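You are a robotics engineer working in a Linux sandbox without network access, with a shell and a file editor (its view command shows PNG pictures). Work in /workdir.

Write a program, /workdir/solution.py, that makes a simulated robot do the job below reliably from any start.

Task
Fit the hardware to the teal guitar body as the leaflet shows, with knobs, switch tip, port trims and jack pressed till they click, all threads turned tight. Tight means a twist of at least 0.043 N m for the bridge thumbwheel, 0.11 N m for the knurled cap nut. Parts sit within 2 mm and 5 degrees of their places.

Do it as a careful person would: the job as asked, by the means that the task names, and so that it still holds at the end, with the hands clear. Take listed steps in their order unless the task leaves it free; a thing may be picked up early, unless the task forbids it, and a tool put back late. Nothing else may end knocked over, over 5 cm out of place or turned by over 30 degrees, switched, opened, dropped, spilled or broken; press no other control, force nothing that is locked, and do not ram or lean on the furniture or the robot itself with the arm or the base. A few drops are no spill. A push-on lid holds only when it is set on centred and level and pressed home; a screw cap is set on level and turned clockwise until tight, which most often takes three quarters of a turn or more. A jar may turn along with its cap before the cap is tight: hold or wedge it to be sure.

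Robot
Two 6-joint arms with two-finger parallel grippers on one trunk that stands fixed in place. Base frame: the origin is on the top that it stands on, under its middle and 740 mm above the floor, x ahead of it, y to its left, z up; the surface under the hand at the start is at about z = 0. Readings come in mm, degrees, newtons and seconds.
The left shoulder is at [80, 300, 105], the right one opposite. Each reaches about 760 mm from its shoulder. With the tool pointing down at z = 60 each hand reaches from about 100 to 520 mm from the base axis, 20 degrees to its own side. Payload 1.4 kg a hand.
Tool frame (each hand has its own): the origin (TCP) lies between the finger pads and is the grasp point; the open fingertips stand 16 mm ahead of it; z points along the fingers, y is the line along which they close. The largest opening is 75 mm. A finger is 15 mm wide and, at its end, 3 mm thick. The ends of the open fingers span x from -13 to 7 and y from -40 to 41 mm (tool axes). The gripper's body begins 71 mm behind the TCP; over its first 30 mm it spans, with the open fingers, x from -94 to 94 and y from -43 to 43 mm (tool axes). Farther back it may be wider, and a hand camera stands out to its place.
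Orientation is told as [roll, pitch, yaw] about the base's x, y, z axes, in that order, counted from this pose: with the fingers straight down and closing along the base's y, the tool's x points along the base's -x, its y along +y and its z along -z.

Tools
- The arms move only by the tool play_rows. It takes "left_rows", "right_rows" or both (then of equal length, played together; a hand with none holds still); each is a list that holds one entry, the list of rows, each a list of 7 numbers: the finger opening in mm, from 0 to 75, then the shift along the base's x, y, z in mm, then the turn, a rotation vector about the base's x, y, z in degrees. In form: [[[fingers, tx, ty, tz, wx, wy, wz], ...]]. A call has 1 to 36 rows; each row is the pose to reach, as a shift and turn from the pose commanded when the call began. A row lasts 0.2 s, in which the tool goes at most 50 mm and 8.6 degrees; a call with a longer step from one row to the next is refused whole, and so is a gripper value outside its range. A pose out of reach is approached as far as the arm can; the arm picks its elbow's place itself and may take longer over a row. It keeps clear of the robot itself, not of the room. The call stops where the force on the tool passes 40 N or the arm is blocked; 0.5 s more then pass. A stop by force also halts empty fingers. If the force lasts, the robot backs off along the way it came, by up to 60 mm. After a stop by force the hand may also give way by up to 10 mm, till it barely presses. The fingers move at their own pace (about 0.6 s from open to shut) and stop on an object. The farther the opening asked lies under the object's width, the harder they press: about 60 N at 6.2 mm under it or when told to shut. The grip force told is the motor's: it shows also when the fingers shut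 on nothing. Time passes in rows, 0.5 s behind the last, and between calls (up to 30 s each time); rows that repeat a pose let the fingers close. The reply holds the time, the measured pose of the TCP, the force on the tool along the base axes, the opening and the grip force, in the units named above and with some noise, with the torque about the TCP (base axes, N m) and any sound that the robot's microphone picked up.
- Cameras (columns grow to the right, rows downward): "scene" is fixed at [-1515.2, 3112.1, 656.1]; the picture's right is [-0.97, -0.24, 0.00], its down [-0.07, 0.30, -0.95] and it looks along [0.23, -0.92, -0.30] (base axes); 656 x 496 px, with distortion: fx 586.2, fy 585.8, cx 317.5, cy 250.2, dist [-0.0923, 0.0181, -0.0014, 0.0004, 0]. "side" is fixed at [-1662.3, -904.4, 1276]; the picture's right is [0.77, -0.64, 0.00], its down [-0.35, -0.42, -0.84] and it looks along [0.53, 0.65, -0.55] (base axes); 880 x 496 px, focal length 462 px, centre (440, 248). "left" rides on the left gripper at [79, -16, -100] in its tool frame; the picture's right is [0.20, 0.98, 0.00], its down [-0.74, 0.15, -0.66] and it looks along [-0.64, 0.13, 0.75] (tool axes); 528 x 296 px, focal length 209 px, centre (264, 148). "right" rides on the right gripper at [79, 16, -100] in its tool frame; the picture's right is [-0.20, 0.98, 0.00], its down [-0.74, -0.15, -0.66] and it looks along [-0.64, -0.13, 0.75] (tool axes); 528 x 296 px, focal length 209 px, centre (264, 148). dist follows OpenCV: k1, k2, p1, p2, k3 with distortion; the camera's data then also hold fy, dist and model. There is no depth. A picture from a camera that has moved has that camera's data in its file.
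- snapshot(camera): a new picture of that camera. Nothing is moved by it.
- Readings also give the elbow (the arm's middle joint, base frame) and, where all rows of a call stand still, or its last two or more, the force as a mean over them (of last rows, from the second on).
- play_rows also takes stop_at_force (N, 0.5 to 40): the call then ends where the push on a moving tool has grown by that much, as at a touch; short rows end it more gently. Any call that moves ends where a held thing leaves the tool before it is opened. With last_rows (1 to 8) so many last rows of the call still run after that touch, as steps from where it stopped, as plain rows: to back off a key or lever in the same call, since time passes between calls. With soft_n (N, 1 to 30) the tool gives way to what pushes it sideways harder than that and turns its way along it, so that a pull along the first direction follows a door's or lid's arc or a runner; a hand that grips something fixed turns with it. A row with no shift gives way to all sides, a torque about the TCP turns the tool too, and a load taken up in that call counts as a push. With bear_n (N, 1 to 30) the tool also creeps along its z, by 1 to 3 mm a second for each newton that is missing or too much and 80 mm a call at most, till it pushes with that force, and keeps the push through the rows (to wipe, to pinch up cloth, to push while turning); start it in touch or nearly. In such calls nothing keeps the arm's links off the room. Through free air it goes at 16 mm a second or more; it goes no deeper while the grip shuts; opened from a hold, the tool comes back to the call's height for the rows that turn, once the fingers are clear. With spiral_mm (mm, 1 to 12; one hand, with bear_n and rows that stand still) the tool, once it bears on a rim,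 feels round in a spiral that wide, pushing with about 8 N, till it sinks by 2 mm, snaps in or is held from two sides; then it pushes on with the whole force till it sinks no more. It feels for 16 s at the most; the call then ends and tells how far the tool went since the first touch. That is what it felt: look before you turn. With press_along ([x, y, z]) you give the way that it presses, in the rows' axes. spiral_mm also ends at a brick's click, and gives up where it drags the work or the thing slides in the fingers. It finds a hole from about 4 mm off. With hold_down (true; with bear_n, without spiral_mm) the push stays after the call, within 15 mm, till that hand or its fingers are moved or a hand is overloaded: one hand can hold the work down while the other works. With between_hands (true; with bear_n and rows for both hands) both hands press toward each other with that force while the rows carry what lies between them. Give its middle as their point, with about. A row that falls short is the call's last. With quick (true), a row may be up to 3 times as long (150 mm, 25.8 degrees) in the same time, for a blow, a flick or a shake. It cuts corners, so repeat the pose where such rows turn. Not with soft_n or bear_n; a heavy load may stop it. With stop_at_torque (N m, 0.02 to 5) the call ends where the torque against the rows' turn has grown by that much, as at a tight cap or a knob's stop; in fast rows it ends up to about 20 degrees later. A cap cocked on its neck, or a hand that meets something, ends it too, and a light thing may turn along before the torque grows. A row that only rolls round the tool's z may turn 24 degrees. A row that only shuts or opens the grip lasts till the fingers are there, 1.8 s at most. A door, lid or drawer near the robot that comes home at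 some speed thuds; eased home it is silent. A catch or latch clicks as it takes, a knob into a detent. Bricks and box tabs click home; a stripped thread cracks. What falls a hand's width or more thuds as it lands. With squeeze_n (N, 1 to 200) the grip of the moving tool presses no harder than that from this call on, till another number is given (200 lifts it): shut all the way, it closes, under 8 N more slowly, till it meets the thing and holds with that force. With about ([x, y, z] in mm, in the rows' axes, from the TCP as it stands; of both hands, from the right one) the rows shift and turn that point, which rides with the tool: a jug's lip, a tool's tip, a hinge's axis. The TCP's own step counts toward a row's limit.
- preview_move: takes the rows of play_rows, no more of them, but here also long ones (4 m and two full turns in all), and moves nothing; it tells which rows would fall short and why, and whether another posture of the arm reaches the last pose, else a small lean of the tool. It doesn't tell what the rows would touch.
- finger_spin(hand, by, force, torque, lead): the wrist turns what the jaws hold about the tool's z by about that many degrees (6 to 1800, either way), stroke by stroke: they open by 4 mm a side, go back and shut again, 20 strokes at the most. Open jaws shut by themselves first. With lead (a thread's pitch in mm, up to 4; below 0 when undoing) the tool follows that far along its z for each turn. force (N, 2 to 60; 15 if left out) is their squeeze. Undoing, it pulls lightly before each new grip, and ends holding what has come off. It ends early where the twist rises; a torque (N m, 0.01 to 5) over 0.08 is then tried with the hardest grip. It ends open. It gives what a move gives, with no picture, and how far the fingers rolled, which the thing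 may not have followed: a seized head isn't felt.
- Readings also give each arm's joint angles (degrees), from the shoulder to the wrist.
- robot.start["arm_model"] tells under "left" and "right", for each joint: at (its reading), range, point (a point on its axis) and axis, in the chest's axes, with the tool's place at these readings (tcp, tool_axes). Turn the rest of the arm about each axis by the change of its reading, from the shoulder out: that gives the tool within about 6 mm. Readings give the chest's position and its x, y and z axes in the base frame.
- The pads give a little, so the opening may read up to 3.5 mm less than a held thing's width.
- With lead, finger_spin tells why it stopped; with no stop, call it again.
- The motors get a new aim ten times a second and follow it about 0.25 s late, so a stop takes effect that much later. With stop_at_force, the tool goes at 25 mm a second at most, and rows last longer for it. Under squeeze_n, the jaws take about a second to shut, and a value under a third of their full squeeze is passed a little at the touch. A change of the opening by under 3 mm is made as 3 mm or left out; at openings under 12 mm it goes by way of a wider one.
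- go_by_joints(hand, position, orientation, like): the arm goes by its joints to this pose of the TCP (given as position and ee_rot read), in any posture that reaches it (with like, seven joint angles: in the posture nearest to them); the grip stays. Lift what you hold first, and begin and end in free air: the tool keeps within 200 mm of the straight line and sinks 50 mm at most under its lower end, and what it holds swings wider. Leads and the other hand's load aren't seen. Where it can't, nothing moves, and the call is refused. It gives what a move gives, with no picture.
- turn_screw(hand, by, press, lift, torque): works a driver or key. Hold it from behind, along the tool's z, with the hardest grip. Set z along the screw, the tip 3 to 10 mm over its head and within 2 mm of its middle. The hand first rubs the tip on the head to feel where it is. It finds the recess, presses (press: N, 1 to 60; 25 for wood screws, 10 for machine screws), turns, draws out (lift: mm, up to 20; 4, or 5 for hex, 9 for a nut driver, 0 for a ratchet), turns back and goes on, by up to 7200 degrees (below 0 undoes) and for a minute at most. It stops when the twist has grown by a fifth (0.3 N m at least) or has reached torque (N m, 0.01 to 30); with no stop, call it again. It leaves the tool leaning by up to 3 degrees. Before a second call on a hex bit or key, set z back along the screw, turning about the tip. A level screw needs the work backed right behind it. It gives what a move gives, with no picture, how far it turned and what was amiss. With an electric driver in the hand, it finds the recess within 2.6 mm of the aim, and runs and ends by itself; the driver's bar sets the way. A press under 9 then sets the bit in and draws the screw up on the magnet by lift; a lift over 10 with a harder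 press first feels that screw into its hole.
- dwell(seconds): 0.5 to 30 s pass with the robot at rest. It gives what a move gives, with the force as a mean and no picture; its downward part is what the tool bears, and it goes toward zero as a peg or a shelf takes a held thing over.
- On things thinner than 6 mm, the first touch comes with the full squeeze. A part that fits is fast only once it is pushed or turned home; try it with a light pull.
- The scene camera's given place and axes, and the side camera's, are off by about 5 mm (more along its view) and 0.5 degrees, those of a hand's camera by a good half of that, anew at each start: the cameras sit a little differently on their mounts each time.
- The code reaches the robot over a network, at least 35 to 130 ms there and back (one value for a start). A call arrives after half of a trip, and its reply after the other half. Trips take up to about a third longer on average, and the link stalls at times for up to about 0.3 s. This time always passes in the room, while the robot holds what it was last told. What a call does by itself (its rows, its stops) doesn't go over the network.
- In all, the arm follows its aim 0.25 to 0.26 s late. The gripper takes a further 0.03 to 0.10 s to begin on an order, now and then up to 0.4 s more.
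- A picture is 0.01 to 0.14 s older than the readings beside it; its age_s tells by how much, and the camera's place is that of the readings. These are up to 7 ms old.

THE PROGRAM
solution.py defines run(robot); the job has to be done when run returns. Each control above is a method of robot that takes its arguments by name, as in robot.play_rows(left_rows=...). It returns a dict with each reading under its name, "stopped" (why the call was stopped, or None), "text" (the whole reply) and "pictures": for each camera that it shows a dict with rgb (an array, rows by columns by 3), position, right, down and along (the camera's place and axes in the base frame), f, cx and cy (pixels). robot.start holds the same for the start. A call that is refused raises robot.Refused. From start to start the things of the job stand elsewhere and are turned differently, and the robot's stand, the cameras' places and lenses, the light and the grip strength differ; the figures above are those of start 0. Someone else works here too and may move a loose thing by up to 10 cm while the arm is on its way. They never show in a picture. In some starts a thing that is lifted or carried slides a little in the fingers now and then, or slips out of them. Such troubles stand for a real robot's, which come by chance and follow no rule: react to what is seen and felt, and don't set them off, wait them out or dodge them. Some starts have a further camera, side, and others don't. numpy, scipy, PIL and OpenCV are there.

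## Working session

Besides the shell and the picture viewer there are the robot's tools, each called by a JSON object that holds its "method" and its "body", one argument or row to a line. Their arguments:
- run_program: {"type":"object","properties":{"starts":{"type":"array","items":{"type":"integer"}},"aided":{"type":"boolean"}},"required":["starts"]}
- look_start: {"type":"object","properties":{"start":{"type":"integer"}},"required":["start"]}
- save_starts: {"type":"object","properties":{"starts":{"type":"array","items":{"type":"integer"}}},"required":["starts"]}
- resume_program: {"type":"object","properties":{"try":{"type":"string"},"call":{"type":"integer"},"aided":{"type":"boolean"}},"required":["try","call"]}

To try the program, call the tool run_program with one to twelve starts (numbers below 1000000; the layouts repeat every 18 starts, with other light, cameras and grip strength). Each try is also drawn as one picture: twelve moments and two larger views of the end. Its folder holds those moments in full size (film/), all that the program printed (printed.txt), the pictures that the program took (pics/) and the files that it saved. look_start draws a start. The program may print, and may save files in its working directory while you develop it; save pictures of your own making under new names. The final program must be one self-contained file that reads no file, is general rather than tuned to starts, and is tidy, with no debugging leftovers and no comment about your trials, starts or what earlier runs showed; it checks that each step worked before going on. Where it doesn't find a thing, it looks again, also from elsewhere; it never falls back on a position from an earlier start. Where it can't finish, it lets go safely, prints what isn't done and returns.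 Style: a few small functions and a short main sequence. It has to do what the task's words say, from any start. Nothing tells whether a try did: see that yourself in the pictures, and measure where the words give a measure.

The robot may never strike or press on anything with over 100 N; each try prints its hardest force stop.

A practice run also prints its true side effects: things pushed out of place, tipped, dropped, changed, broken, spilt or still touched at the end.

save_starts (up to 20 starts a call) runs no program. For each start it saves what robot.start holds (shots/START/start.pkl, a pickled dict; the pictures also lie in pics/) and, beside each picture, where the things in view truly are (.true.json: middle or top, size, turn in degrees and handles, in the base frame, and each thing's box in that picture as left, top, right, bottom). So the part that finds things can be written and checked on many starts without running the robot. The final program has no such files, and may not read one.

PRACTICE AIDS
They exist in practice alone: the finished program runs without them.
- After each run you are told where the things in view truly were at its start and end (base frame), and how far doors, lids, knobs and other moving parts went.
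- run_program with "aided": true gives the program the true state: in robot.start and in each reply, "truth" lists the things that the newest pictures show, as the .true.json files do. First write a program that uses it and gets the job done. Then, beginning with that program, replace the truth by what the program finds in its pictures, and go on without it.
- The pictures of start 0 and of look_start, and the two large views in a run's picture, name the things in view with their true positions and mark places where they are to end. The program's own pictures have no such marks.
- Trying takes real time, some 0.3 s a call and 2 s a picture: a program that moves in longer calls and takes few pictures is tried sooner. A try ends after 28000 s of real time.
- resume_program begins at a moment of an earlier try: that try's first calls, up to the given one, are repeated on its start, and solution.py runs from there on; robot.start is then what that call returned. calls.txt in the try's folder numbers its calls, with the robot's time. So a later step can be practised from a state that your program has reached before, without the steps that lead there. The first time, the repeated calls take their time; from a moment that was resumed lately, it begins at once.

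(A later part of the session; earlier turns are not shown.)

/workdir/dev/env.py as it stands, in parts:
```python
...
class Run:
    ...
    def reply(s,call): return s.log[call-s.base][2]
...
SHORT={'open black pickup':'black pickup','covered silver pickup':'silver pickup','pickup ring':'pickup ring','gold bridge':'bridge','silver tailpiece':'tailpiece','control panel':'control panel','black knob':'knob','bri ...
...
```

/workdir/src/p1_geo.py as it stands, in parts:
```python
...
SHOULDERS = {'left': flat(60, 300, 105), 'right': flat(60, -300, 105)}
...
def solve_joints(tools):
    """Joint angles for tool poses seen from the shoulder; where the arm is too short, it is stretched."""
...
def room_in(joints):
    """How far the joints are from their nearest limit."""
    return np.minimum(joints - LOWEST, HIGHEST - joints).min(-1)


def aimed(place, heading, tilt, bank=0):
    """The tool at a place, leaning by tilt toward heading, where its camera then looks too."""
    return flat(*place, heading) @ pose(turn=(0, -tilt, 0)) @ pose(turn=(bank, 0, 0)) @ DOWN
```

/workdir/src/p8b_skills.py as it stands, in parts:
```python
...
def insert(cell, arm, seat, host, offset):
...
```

View /workdir/start0/pics/000_side.png

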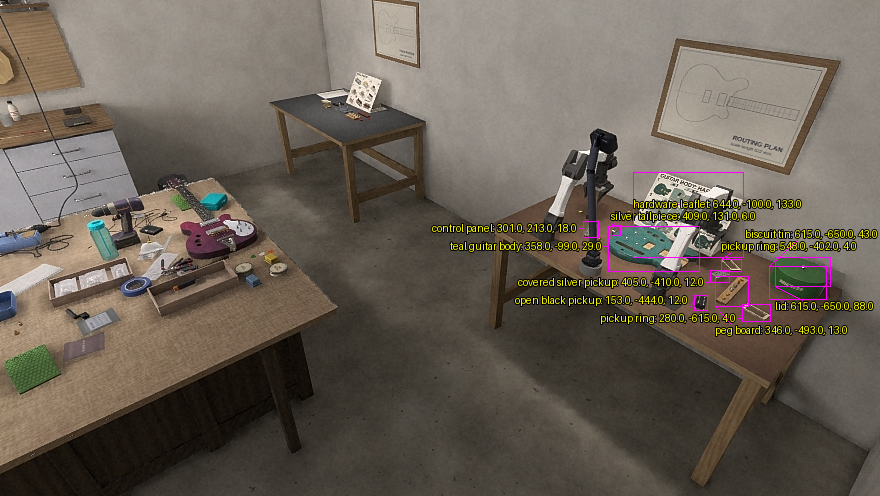

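```bash
cd /workdir && cat runs/013_start3/printed.txt | cut -c1-600 | head -20; python3 - <<'E'
import sys; sys.path.insert(0,'dev')
from env import *
R=Run('013_start3')
for c in (188,209,241,264,275,323):
    print(c)
    for t in R.reply(c).get('truth',[]):
        if t['name'] in SHORT: print('   ',{k:v for k,v in t.items() if k not in('box','boxes')})
E
```

```text
no pickup ring was found
188
    {'name': 'open black pickup', 'centre': [353.0, -288.0, 40.0], 'size': [38.0, 70.0, 23.0], 'yaw': 90.0, 'tilt': 0, 'foot_top_z': [28.0, 51.0]}
    {'name': 'covered silver pickup', 'centre': [352.0, -372.0, 40.0], 'size': [38.0, 70.0, 23.0], 'yaw': -90.0, 'tilt': 0, 'foot_top_z': [28.0, 51.0]}
    {'name': 'pickup ring', 'centre': [255.0, -573.0, 4.0], 'size': [46.0, 91.0, 8.0], 'yaw': -124.0, 'tilt': 0, 'foot_top_z': [0.0, 8.0]}
    {'name': 'pickup ring', 'centre': [362.0, -288.0, 49.0], 'size': [46.0, 91.0, 8.0], 'yaw': -91.0, 'tilt': 9, 'foot_top_z': [38.0, 61.0]}
    {'name': 'gold bridge', 'centre': [291.0, -92.0, 6.0], 'size': [13.0, 87.0, 12.0], 'yaw': 90.0, 'tilt': 0, 'foot_top_z': [0.0, 12.0]}
    {'name': 'silver tailpiece', 'centre': [352.0, -188.0, 47.0], 'size': [18.0, 102.0, 12.0], 'yaw': 90.0, 'tilt': 0, 'foot_top_z': [41.0, 53.0]}
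    {'name': 'control panel', 'centre': [363.0, -23.0, 18.0], 'size': [176.0, 35.0, 37.0], 'yaw': 5.0, 'tilt': 0, 'foot_top_z': [0.0, 37.0]}
    {'name': 'black knob', 'centre': [285.0, 168.0, 9.0], 'size': [19.0, 19.0, 18.0], 'yaw': 126.0, 'tilt': 0, 'foot_top_z': [0.0, 18.0]}
    {'name': 'black knob', 'centre': [415.0, 193.0, 9.0], 'size': [19.0, 19.0, 18.0], 'yaw': 16.0, 'tilt': 0, 'foot_top_z': [0.0, 18.0]}
    {'name': 'black knob', 'centre': [112.0, -19.0, 9.0], 'size': [19.0, 19.0, 18.0], 'yaw': -145.0, 'tilt': 0, 'foot_top_z': [0.0, 18.0]}
    {'name': 'black knob', 'centre': [483.0, 6.0, 9.0], 'size': [19.0, 19.0, 18.0], 'yaw': 170.0, 'tilt': 0, 'foot_top_z': [0.0, 18.0]}
    {'name': 'bridge thumbwheel', 'centre': [265.0, -705.0, 23.0], 'size': [18.0, 17.0, 6.0], 'yaw': -90.0, 'tilt': 0, 'foot_top_z': [20.0, 26.0]}
    {'name': 'knurled cap nut', 'centre': [345.0, -705.0, 27.0], 'size': [16.0, 16.0, 14.0], 'yaw': -90.0, 'tilt': 0, 'foot_top_z': [20.0, 34.0]}
    {'name': 'bridge thumbwheel', 'centre': [305.0, -705.0, 23.0], 'size': [18.0, 17.0, 6.0], 'yaw': -90.0, 'tilt': 0, 'foot_top_z': [20.0, 26.0]}
    {'name': 'knurled cap nut', 'centre': [385.0, -705.0, 27.0], 'size': [16.0, 16.0, 14.0], 'yaw': -90.0, 'tilt': 0, 'foot_top_z': [20.0, 34.0]}
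    {'name': 'jack socket', 'centre': [222.0, -655.0, 10.0], 'size': [22.0, 22.0, 30.0], 'yaw': -70.0, 'tilt': 80, 'foot_top_z': [-7.0, 26.0]}
209
    {'name': 'open black pickup', 'centre': [353.0, -288.0, 40.0], 'size': [38.0, 70.0, 23.0], 'yaw': 90.0, 'tilt': 0, 'foot_top_z': [28.0, 51.0]}
    {'name': 'covered silver pickup', 'centre': [352.0, -372.0, 40.0], 'size': [38.0, 70.0, 23.0], 'yaw': -90.0, 'tilt': 0, 'foot_top_z': [28.0, 51.0]}
    {'name': 'pickup ring', 'centre': [255.0, -573.0, 4.0], 'size': [46.0, 91.0, 8.0], 'yaw': -124.0, 'tilt': 0, 'foot_top_z': [0.0, 8.0]}
    {'name': 'pickup ring', 'centre': [358.0, -288.0, 49.0], 'size': [46.0, 91.0, 8.0], 'yaw': -91.0, 'tilt': 9, 'foot_top_z': [38.0, 61.0]}
    {'name': 'gold bridge', 'centre': [291.0, -92.0, 6.0], 'size': [13.0, 87.0, 12.0], 'yaw': 90.0, 'tilt': 0, 'foot_top_z': [0.0, 12.0]}
    {'name': 'silver tailpiece', 'centre': [352.0, -188.0, 47.0], 'size': [18.0, 102.0, 12.0], 'yaw': 90.0, 'tilt': 0, 'foot_top_z': [41.0, 53.0]}
    {'name': 'control panel', 'centre': [363.0, -23.0, 18.0], 'size': [176.0, 35.0, 37.0], 'yaw': 5.0, 'tilt': 0, 'foot_top_z': [0.0, 37.0]}
    {'name': 'black knob', 'centre': [285.0, 168.0, 9.0], 'size': [19.0, 19.0, 18.0], 'yaw': 126.0, 'tilt': 0, 'foot_top_z': [0.0, 18.0]}
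    {'name': 'black knob', 'centre': [415.0, 193.0, 9.0], 'size': [19.0, 19.0, 18.0], 'yaw': 16.0, 'tilt': 0, 'foot_top_z': [0.0, 18.0]}
    {'name': 'black knob', 'centre': [112.0, -19.0, 9.0], 'size': [19.0, 19.0, 18.0], 'yaw': -145.0, 'tilt': 0, 'foot_top_z': [0.0, 18.0]}
    {'name': 'black knob', 'centre': [483.0, 6.0, 9.0], 'size': [19.0, 19.0, 18.0], 'yaw': 170.0, 'tilt': 0, 'foot_top_z': [0.0, 18.0]}
    {'name': 'bridge thumbwheel', 'centre': [265.0, -705.0, 23.0], 'size': [18.0, 17.0, 6.0], 'yaw': -90.0, 'tilt': 0, 'foot_top_z': [20.0, 26.0]}
    {'name': 'knurled cap nut', 'centre': [397.0, -188.0, 64.0], 'size': [16.0, 16.0, 14.0], 'yaw': -32.0, 'tilt': 1, 'foot_top_z': [57.0, 71.0]}
    {'name': 'bridge thumbwheel', 'centre': [305.0, -705.0, 23.0], 'size': [18.0, 17.0, 6.0], 'yaw': -90.0, 'tilt': 0, 'foot_top_z': [20.0, 26.0]}
    {'name': 'knurled cap nut', 'centre': [385.0, -705.0, 27.0], 'size': [16.0, 16.0, 14.0], 'yaw': -90.0, 'tilt': 0, 'foot_top_z': [20.0, 34.0]}
    {'name': 'jack socket', 'centre': [222.0, -655.0, 10.0], 'size': [22.0, 22.0, 30.0], 'yaw': -70.0, 'tilt': 80, 'foot_top_z': [-7.0, 26.0]}
241
    {'name': 'open black pickup', 'centre': [353.0, -288.0, 40.0], 'size': [38.0, 70.0, 23.0], 'yaw': 90.0, 'tilt': 0, 'foot_top_z': [28.0, 51.0]}
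    {'name': 'covered silver pickup', 'centre': [352.0, -373.0, 40.0], 'size': [38.0, 70.0, 23.0], 'yaw': -90.0, 'tilt': 0, 'foot_top_z': [28.0, 51.0]}
    {'name': 'pickup ring', 'centre': [255.0, -573.0, 4.0], 'size': [46.0, 91.0, 8.0], 'yaw': -124.0, 'tilt': 0, 'foot_top_z': [0.0, 8.0]}
    {'name': 'pickup ring', 'centre': [352.0, -289.0, 42.0], 'size': [46.0, 91.0, 8.0], 'yaw': -90.0, 'tilt': 0, 'foot_top_z': [38.0, 46.0]}
    {'name': 'gold bridge', 'centre': [291.0, -92.0, 6.0], 'size': [13.0, 87.0, 12.0], 'yaw': 90.0, 'tilt': 0, 'foot_top_z': [0.0, 12.0]}
    {'name': 'silver tailpiece', 'centre': [352.0, -188.0, 47.0], 'size': [18.0, 102.0, 12.0], 'yaw': 90.0, 'tilt': 0, 'foot_top_z': [41.0, 53.0]}
    {'name': 'control panel', 'centre': [363.0, -23.0, 18.0], 'size': [176.0, 35.0, 37.0], 'yaw': 5.0, 'tilt': 0, 'foot_top_z': [0.0, 37.0]}
    {'name': 'black knob', 'centre': [285.0, 168.0, 9.0], 'size': [19.0, 19.0, 18.0], 'yaw': 126.0, 'tilt': 0, 'foot_top_z': [0.0, 18.0]}
    {'name': 'black knob', 'centre': [415.0, 193.0, 9.0], 'size': [19.0, 19.0, 18.0], 'yaw': 16.0, 'tilt': 0, 'foot_top_z': [0.0, 18.0]}
    {'name': 'black knob', 'centre': [112.0, -19.0, 9.0], 'size': [19.0, 19.0, 18.0], 'yaw': -145.0, 'tilt': 0, 'foot_top_z': [0.0, 18.0]}
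    {'name': 'black knob', 'centre': [483.0, 6.0, 9.0], 'size': [19.0, 19.0, 18.0], 'yaw': 170.0, 'tilt': 0, 'foot_top_z': [0.0, 18.0]}
    {'name': 'bridge thumbwheel', 'centre': [265.0, -705.0, 23.0], 'size': [18.0, 17.0, 6.0], 'yaw': -90.0, 'tilt': 0, 'foot_top_z': [20.0, 26.0]}
    {'name': 'knurled cap nut', 'centre': [394.0, -188.0, 62.0], 'size': [16.0, 16.0, 14.0], 'yaw': -95.0, 'tilt': 0, 'foot_top_z': [55.0, 69.0]}
    {'name': 'bridge thumbwheel', 'centre': [305.0, -705.0, 23.0], 'size': [18.0, 17.0, 6.0], 'yaw': -90.0, 'tilt': 0, 'foot_top_z': [20.0, 26.0]}
    {'name': 'knurled cap nut', 'centre': [310.0, -188.0, 61.0], 'size': [16.0, 16.0, 14.0], 'yaw': 109.0, 'tilt': 0, 'foot_top_z': [54.0, 68.0]}
    {'name': 'jack socket', 'centre': [222.0, -655.0, 10.0], 'size': [22.0, 22.0, 30.0], 'yaw': -70.0, 'tilt': 80, 'foot_top_z': [-7.0, 26.0]}
264
    {'name': 'open black pickup', 'centre': [353.0, -288.0, 40.0], 'size': [38.0, 70.0, 23.0], 'yaw': 90.0, 'tilt': 0, 'foot_top_z': [28.0, 51.0]}
    {'name': 'covered silver pickup', 'centre': [352.0, -373.0, 40.0], 'size': [38.0, 70.0, 23.0], 'yaw': -90.0, 'tilt': 0, 'foot_top_z': [28.0, 51.0]}
    {'name': 'pickup ring', 'centre': [255.0, -573.0, 4.0], 'size': [46.0, 91.0, 8.0], 'yaw': -124.0, 'tilt': 0, 'foot_top_z': [0.0, 8.0]}
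    {'name': 'pickup ring', 'centre': [352.0, -289.0, 42.0], 'size': [46.0, 91.0, 8.0], 'yaw': -90.0, 'tilt': 0, 'foot_top_z': [38.0, 46.0]}
    {'name': 'gold bridge', 'centre': [291.0, -92.0, 6.0], 'size': [13.0, 87.0, 12.0], 'yaw': 90.0, 'tilt': 0, 'foot_top_z': [0.0, 12.0]}
    {'name': 'silver tailpiece', 'centre': [352.0, -188.0, 47.0], 'size': [18.0, 102.0, 12.0], 'yaw': 90.0, 'tilt': 0, 'foot_top_z': [41.0, 53.0]}
    {'name': 'control panel', 'centre': [363.0, -23.0, 18.0], 'size': [176.0, 35.0, 37.0], 'yaw': 5.0, 'tilt': 0, 'foot_top_z': [0.0, 37.0]}
    {'name': 'black knob', 'centre': [285.0, 168.0, 9.0], 'size': [19.0, 19.0, 18.0], 'yaw': 126.0, 'tilt': 0, 'foot_top_z': [0.0, 18.0]}
    {'name': 'black knob', 'centre': [415.0, 193.0, 9.0], 'size': [19.0, 19.0, 18.0], 'yaw': 16.0, 'tilt': 0, 'foot_top_z': [0.0, 18.0]}
    {'name': 'black knob', 'centre': [112.0, -19.0, 9.0], 'size': [19.0, 19.0, 18.0], 'yaw': -145.0, 'tilt': 0, 'foot_top_z': [0.0, 18.0]}
    {'name': 'black knob', 'centre': [483.0, 6.0, 9.0], 'size': [19.0, 19.0, 18.0], 'yaw': 170.0, 'tilt': 0, 'foot_top_z': [0.0, 18.0]}
    {'name': 'bridge thumbwheel', 'centre': [389.0, -243.0, 46.0], 'size': [18.0, 17.0, 6.0], 'yaw': -95.0, 'tilt': 0, 'foot_top_z': [42.0, 49.0]}
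    {'name': 'knurled cap nut', 'centre': [394.0, -188.0, 62.0], 'size': [16.0, 16.0, 14.0], 'yaw': -95.0, 'tilt': 0, 'foot_top_z': [55.0, 69.0]}
    {'name': 'bridge thumbwheel', 'centre': [305.0, -705.0, 23.0], 'size': [18.0, 17.0, 6.0], 'yaw': -90.0, 'tilt': 0, 'foot_top_z': [20.0, 26.0]}
    {'name': 'knurled cap nut', 'centre': [310.0, -188.0, 61.0], 'size': [16.0, 16.0, 14.0], 'yaw': 109.0, 'tilt': 0, 'foot_top_z': [54.0, 68.0]}
    {'name': 'jack socket', 'centre': [222.0, -655.0, 10.0], 'size': [22.0, 22.0, 30.0], 'yaw': -70.0, 'tilt': 80, 'foot_top_z': [-7.0, 26.0]}
275
    {'name': 'open black pickup', 'centre': [356.0, -284.0, 40.0], 'size': [38.0, 70.0, 23.0], 'yaw': 90.0, 'tilt': 0, 'foot_top_z': [28.0, 51.0]}
    {'name': 'covered silver pickup', 'centre': [355.0, -368.0, 40.0], 'size': [38.0, 70.0, 23.0], 'yaw': -90.0, 'tilt': 0, 'foot_top_z': [28.0, 51.0]}
    {'name': 'pickup ring', 'centre': [255.0, -573.0, 4.0], 'size': [46.0, 91.0, 8.0], 'yaw': -124.0, 'tilt': 0, 'foot_top_z': [0.0, 8.0]}
    {'name': 'pickup ring', 'centre': [355.0, -285.0, 42.0], 'size': [46.0, 91.0, 8.0], 'yaw': -90.0, 'tilt': 0, 'foot_top_z': [38.0, 46.0]}
    {'name': 'gold bridge', 'centre': [291.0, -92.0, 6.0], 'size': [13.0, 87.0, 12.0], 'yaw': 90.0, 'tilt': 0, 'foot_top_z': [0.0, 12.0]}
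    {'name': 'silver tailpiece', 'centre': [355.0, -184.0, 47.0], 'size': [18.0, 102.0, 12.0], 'yaw': 90.0, 'tilt': 0, 'foot_top_z': [41.0, 53.0]}
    {'name': 'control panel', 'centre': [363.0, -23.0, 18.0], 'size': [176.0, 35.0, 37.0], 'yaw': 5.0, 'tilt': 0, 'foot_top_z': [0.0, 37.0]}
    {'name': 'black knob', 'centre': [285.0, 168.0, 9.0], 'size': [19.0, 19.0, 18.0], 'yaw': 126.0, 'tilt': 0, 'foot_top_z': [0.0, 18.0]}
    {'name': 'black knob', 'centre': [415.0, 193.0, 9.0], 'size': [19.0, 19.0, 18.0], 'yaw': 16.0, 'tilt': 0, 'foot_top_z': [0.0, 18.0]}
    {'name': 'black knob', 'centre': [112.0, -19.0, 9.0], 'size': [19.0, 19.0, 18.0], 'yaw': -145.0, 'tilt': 0, 'foot_top_z': [0.0, 18.0]}
    {'name': 'black knob', 'centre': [483.0, 6.0, 9.0], 'size': [19.0, 19.0, 18.0], 'yaw': 170.0, 'tilt': 0, 'foot_top_z': [0.0, 18.0]}
    {'name': 'bridge thumbwheel', 'centre': [392.0, -240.0, 46.0], 'size': [18.0, 17.0, 6.0], 'yaw': -98.0, 'tilt': 0, 'foot_top_z': [43.0, 49.0]}
    {'name': 'knurled cap nut', 'centre': [398.0, -185.0, 62.0], 'size': [16.0, 16.0, 14.0], 'yaw': -95.0, 'tilt': 0, 'foot_top_z': [55.0, 69.0]}
    {'name': 'bridge thumbwheel', 'centre': [305.0, -705.0, 23.0], 'size': [18.0, 17.0, 6.0], 'yaw': -90.0, 'tilt': 0, 'foot_top_z': [20.0, 26.0]}
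    {'name': 'knurled cap nut', 'centre': [314.0, -184.0, 61.0], 'size': [16.0, 16.0, 14.0], 'yaw': 108.0, 'tilt': 0, 'foot_top_z': [54.0, 68.0]}
    {'name': 'jack socket', 'centre': [222.0, -655.0, 10.0], 'size': [22.0, 22.0, 30.0], 'yaw': -70.0, 'tilt': 80, 'foot_top_z': [-7.0, 26.0]}
323
    {'name': 'open black pickup', 'centre': [355.0, -284.0, 40.0], 'size': [38.0, 70.0, 23.0], 'yaw': 90.0, 'tilt': 0, 'foot_top_z': [28.0, 51.0]}
    {'name': 'covered silver pickup', 'centre': [355.0, -369.0, 40.0], 'size': [38.0, 70.0, 23.0], 'yaw': -90.0, 'tilt': 0, 'foot_top_z': [28.0, 51.0]}
    {'name': 'pickup ring', 'centre': [255.0, -573.0, 4.0], 'size': [46.0, 91.0, 8.0], 'yaw': -124.0, 'tilt': 0, 'foot_top_z': [0.0, 8.0]}
    {'name': 'pickup ring', 'centre': [355.0, -285.0, 42.0], 'size': [46.0, 91.0, 8.0], 'yaw': -90.0, 'tilt': 0, 'foot_top_z': [38.0, 46.0]}
    {'name': 'gold bridge', 'centre': [291.0, -92.0, 6.0], 'size': [13.0, 87.0, 12.0], 'yaw': 90.0, 'tilt': 0, 'foot_top_z': [0.0, 12.0]}
    {'name': 'silver tailpiece', 'centre': [355.0, -184.0, 47.0], 'size': [18.0, 102.0, 12.0], 'yaw': 90.0, 'tilt': 0, 'foot_top_z': [41.0, 53.0]}
    {'name': 'control panel', 'centre': [363.0, -23.0, 18.0], 'size': [176.0, 35.0, 37.0], 'yaw': 5.0, 'tilt': 0, 'foot_top_z': [0.0, 37.0]}
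    {'name': 'black knob', 'centre': [285.0, 168.0, 9.0], 'size': [19.0, 19.0, 18.0], 'yaw': 126.0, 'tilt': 0, 'foot_top_z': [0.0, 18.0]}
    {'name': 'black knob', 'centre': [415.0, 193.0, 9.0], 'size': [19.0, 19.0, 18.0], 'yaw': 16.0, 'tilt': 0, 'foot_top_z': [0.0, 18.0]}
    {'name': 'black knob', 'centre': [112.0, -19.0, 9.0], 'size': [19.0, 19.0, 18.0], 'yaw': -145.0, 'tilt': 0, 'foot_top_z': [0.0, 18.0]}
    {'name': 'black knob', 'centre': [483.0, 6.0, 9.0], 'size': [19.0, 19.0, 18.0], 'yaw': 170.0, 'tilt': 0, 'foot_top_z': [0.0, 18.0]}
    {'name': 'bridge thumbwheel', 'centre': [392.0, -240.0, 46.0], 'size': [18.0, 17.0, 6.0], 'yaw': -98.0, 'tilt': 0, 'foot_top_z': [43.0, 49.0]}
    {'name': 'knurled cap nut', 'centre': [398.0, -185.0, 62.0], 'size': [16.0, 16.0, 14.0], 'yaw': -95.0, 'tilt': 0, 'foot_top_z': [55.0, 69.0]}
    {'name': 'bridge thumbwheel', 'centre': [290.0, -245.0, 41.0], 'size': [18.0, 17.0, 6.0], 'yaw': 77.0, 'tilt': 180, 'foot_top_z': [38.0, 44.0]}
    {'name': 'knurled cap nut', 'centre': [314.0, -184.0, 61.0], 'size': [16.0, 16.0, 14.0], 'yaw': 108.0, 'tilt': 0, 'foot_top_z': [54.0, 68.0]}
    {'name': 'jack socket', 'centre': [222.0, -655.0, 10.0], 'size': [22.0, 22.0, 30.0], 'yaw': -70.0, 'tilt': 80, 'foot_top_z': [-7.0, 26.0]}
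```

View /workdir/runs/013_start3/film.png

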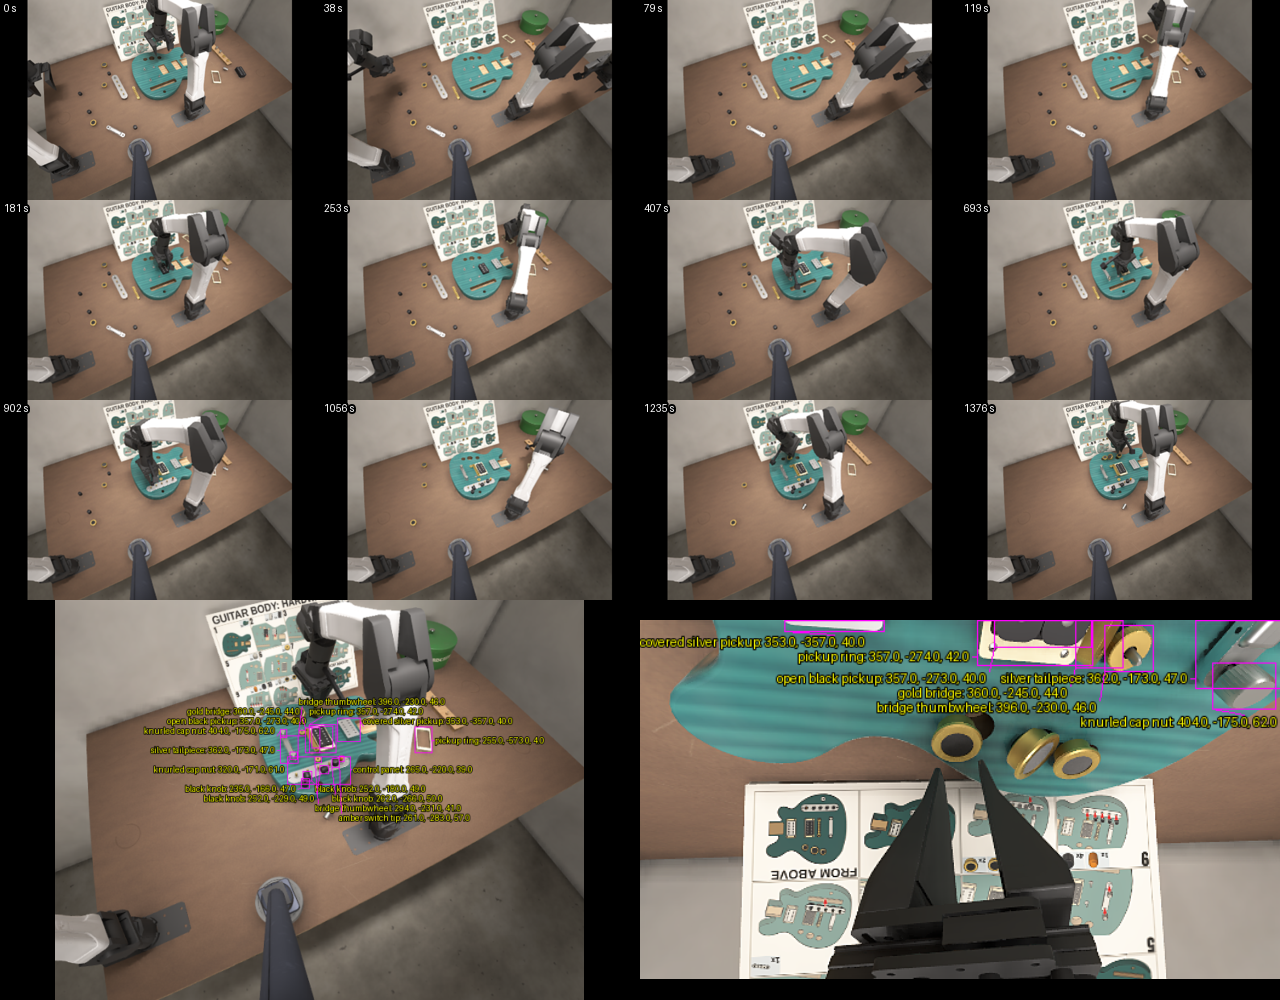

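```bash
cd /workdir && python3 - <<'E'
import sys; sys.path.insert(0,'dev')
from env import *
R=Run('013_start3')
keys=set()
for i,(n,k,r) in enumerate(R.log):
    keys|=set(r)
    for kk in r:
        if 'hear' in kk or 'sound' in kk: print(i,n,kk,r[kk])
print(keys)
print(R.reply(240)['text'])
# vertical reach
for z in (60,75):
  for tilt in (0,7,14,21):
    out=[]
    for r in (250,300,350,400,420,441,456,470):
        hs=np.arange(-180,180,5)
        J=solve_joints(inv(SHOULDERS['left'])@np.array([aimed((60+r,300,z),h,tilt) for h in hs]))
        ok=hs[room_in(J)>5]
        out.append((r,len(ok)*5, int(ok.min()) if len(ok) else None))
    print(z,tilt,out)
E
grep -h -o "heard[^|]*" runs/013*/log.txt | sort | uniq -c
```

```text
440 play_rows heard snap
{"left joints allow a turn about the tool's z of", 'left_joint angles', 'time', 'left_ee_rot', 'left_ft_force', 'right_finger_gap', 'arm_model', 'heard', 'chest axes', 'right_joint angles', 'right_moment', 'chest position', 'head pan, tilt', 'fingers rolled', 'right_mean force', 'stopped in row 5 (right hand)', 'left_position', "right joints allow a turn about the tool's z of", 'right_elbow', 'left_finger_gap', 'text', 'stopped', 'right_ee_rot', 'truth', 'right hand out of reach, approached as far as the arm can', 'right_position', 'left_grasp_force', 'strokes', 'right_grasp_force', 'pictures', 'left_moment', 'taken', 'right_ft_force', 'left_mean force', 'left_elbow'}
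time: 484.8
left_position: [5.6, 601.3, 189.2]
left_ee_rot: [0.0, -19.8, 100.1]
left_ft_force: [0.3, -0.1, -0.7]
left_mean force: [-0.11, -0.1, -0.19]
left_moment: [0.0, 0.03, 0.0]
left_finger_gap: 12.6
left_grasp_force: 0.0
left_joint angles: [-100.2, 0.3, 0.0, 89.4, 70.4, 89.9, -0.1]
left_elbow: [56.0, 321.0, 368.9]
right_position: [307.4, -194.8, 63.1]
right_ee_rot: [17.7, -2.9, -86.1]
right_ft_force: [1.0, 0.3, 0.2]
right_mean force: [1.71, 0.21, 0.23]
right_moment: [0.0, -0.04, 0.01]
right_finger_gap: 74.8
right_grasp_force: 0.1
right_joint angles: [18.3, -16.5, 0.0, 134.9, 45.1, 97.0, 102.9]
right_elbow: [7.9, -317.0, 358.0]
chest position: [0.1, 0.1, 105.2]
chest axes: [[1.0, 0.0, 0.0], [0.0, 1.0, 0.0], [0.0, 0.0, 1.0]]
head pan, tilt: [-25.0, 61.5]
fingers rolled: 251.0
strokes: 3
60 0 [(250, 245, -120), (300, 245, -120), (350, 235, -115), (400, 235, -115), (420, 235, -115), (441, 160, -115), (456, 100, -115), (470, 70, -115)]
60 7 [(250, 235, -115), (300, 235, -115), (350, 235, -115), (400, 235, -115), (420, 235, -115), (441, 235, -115), (456, 235, -115), (470, 225, -110)]
60 14 [(250, 225, -110), (300, 225, -110), (350, 225, -110), (400, 225, -110), (420, 225, -110), (441, 225, -110), (456, 205, -100), (470, 185, -90)]
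60 21 [(250, 215, -105), (300, 215, -105), (350, 215, -105), (400, 215, -105), (420, 215, -105), (441, 205, -100), (456, 195, -95), (470, 175, -85)]
75 0 [(250, 245, -120), (300, 245, -120), (350, 235, -115), (400, 235, -115), (420, 210, -115), (441, 110, -115), (456, 70, -115), (470, 30, -115)]
75 7 [(250, 235, -115), (300, 235, -115), (350, 235, -115), (400, 235, -115), (420, 235, -115), (441, 235, -115), (456, 215, -105), (470, 0, None)]
75 14 [(250, 225, -110), (300, 225, -110), (350, 225, -110), (400, 225, -110), (420, 225, -110), (441, 205, -100), (456, 185, -90), (470, 155, -75)]
75 21 [(250, 215, -105), (300, 215, -105), (350, 215, -105), (400, 215, -105), (420, 205, -100), (441, 195, -95), (456, 175, -85), (470, 165, -80)]
      1 heard: snap
```

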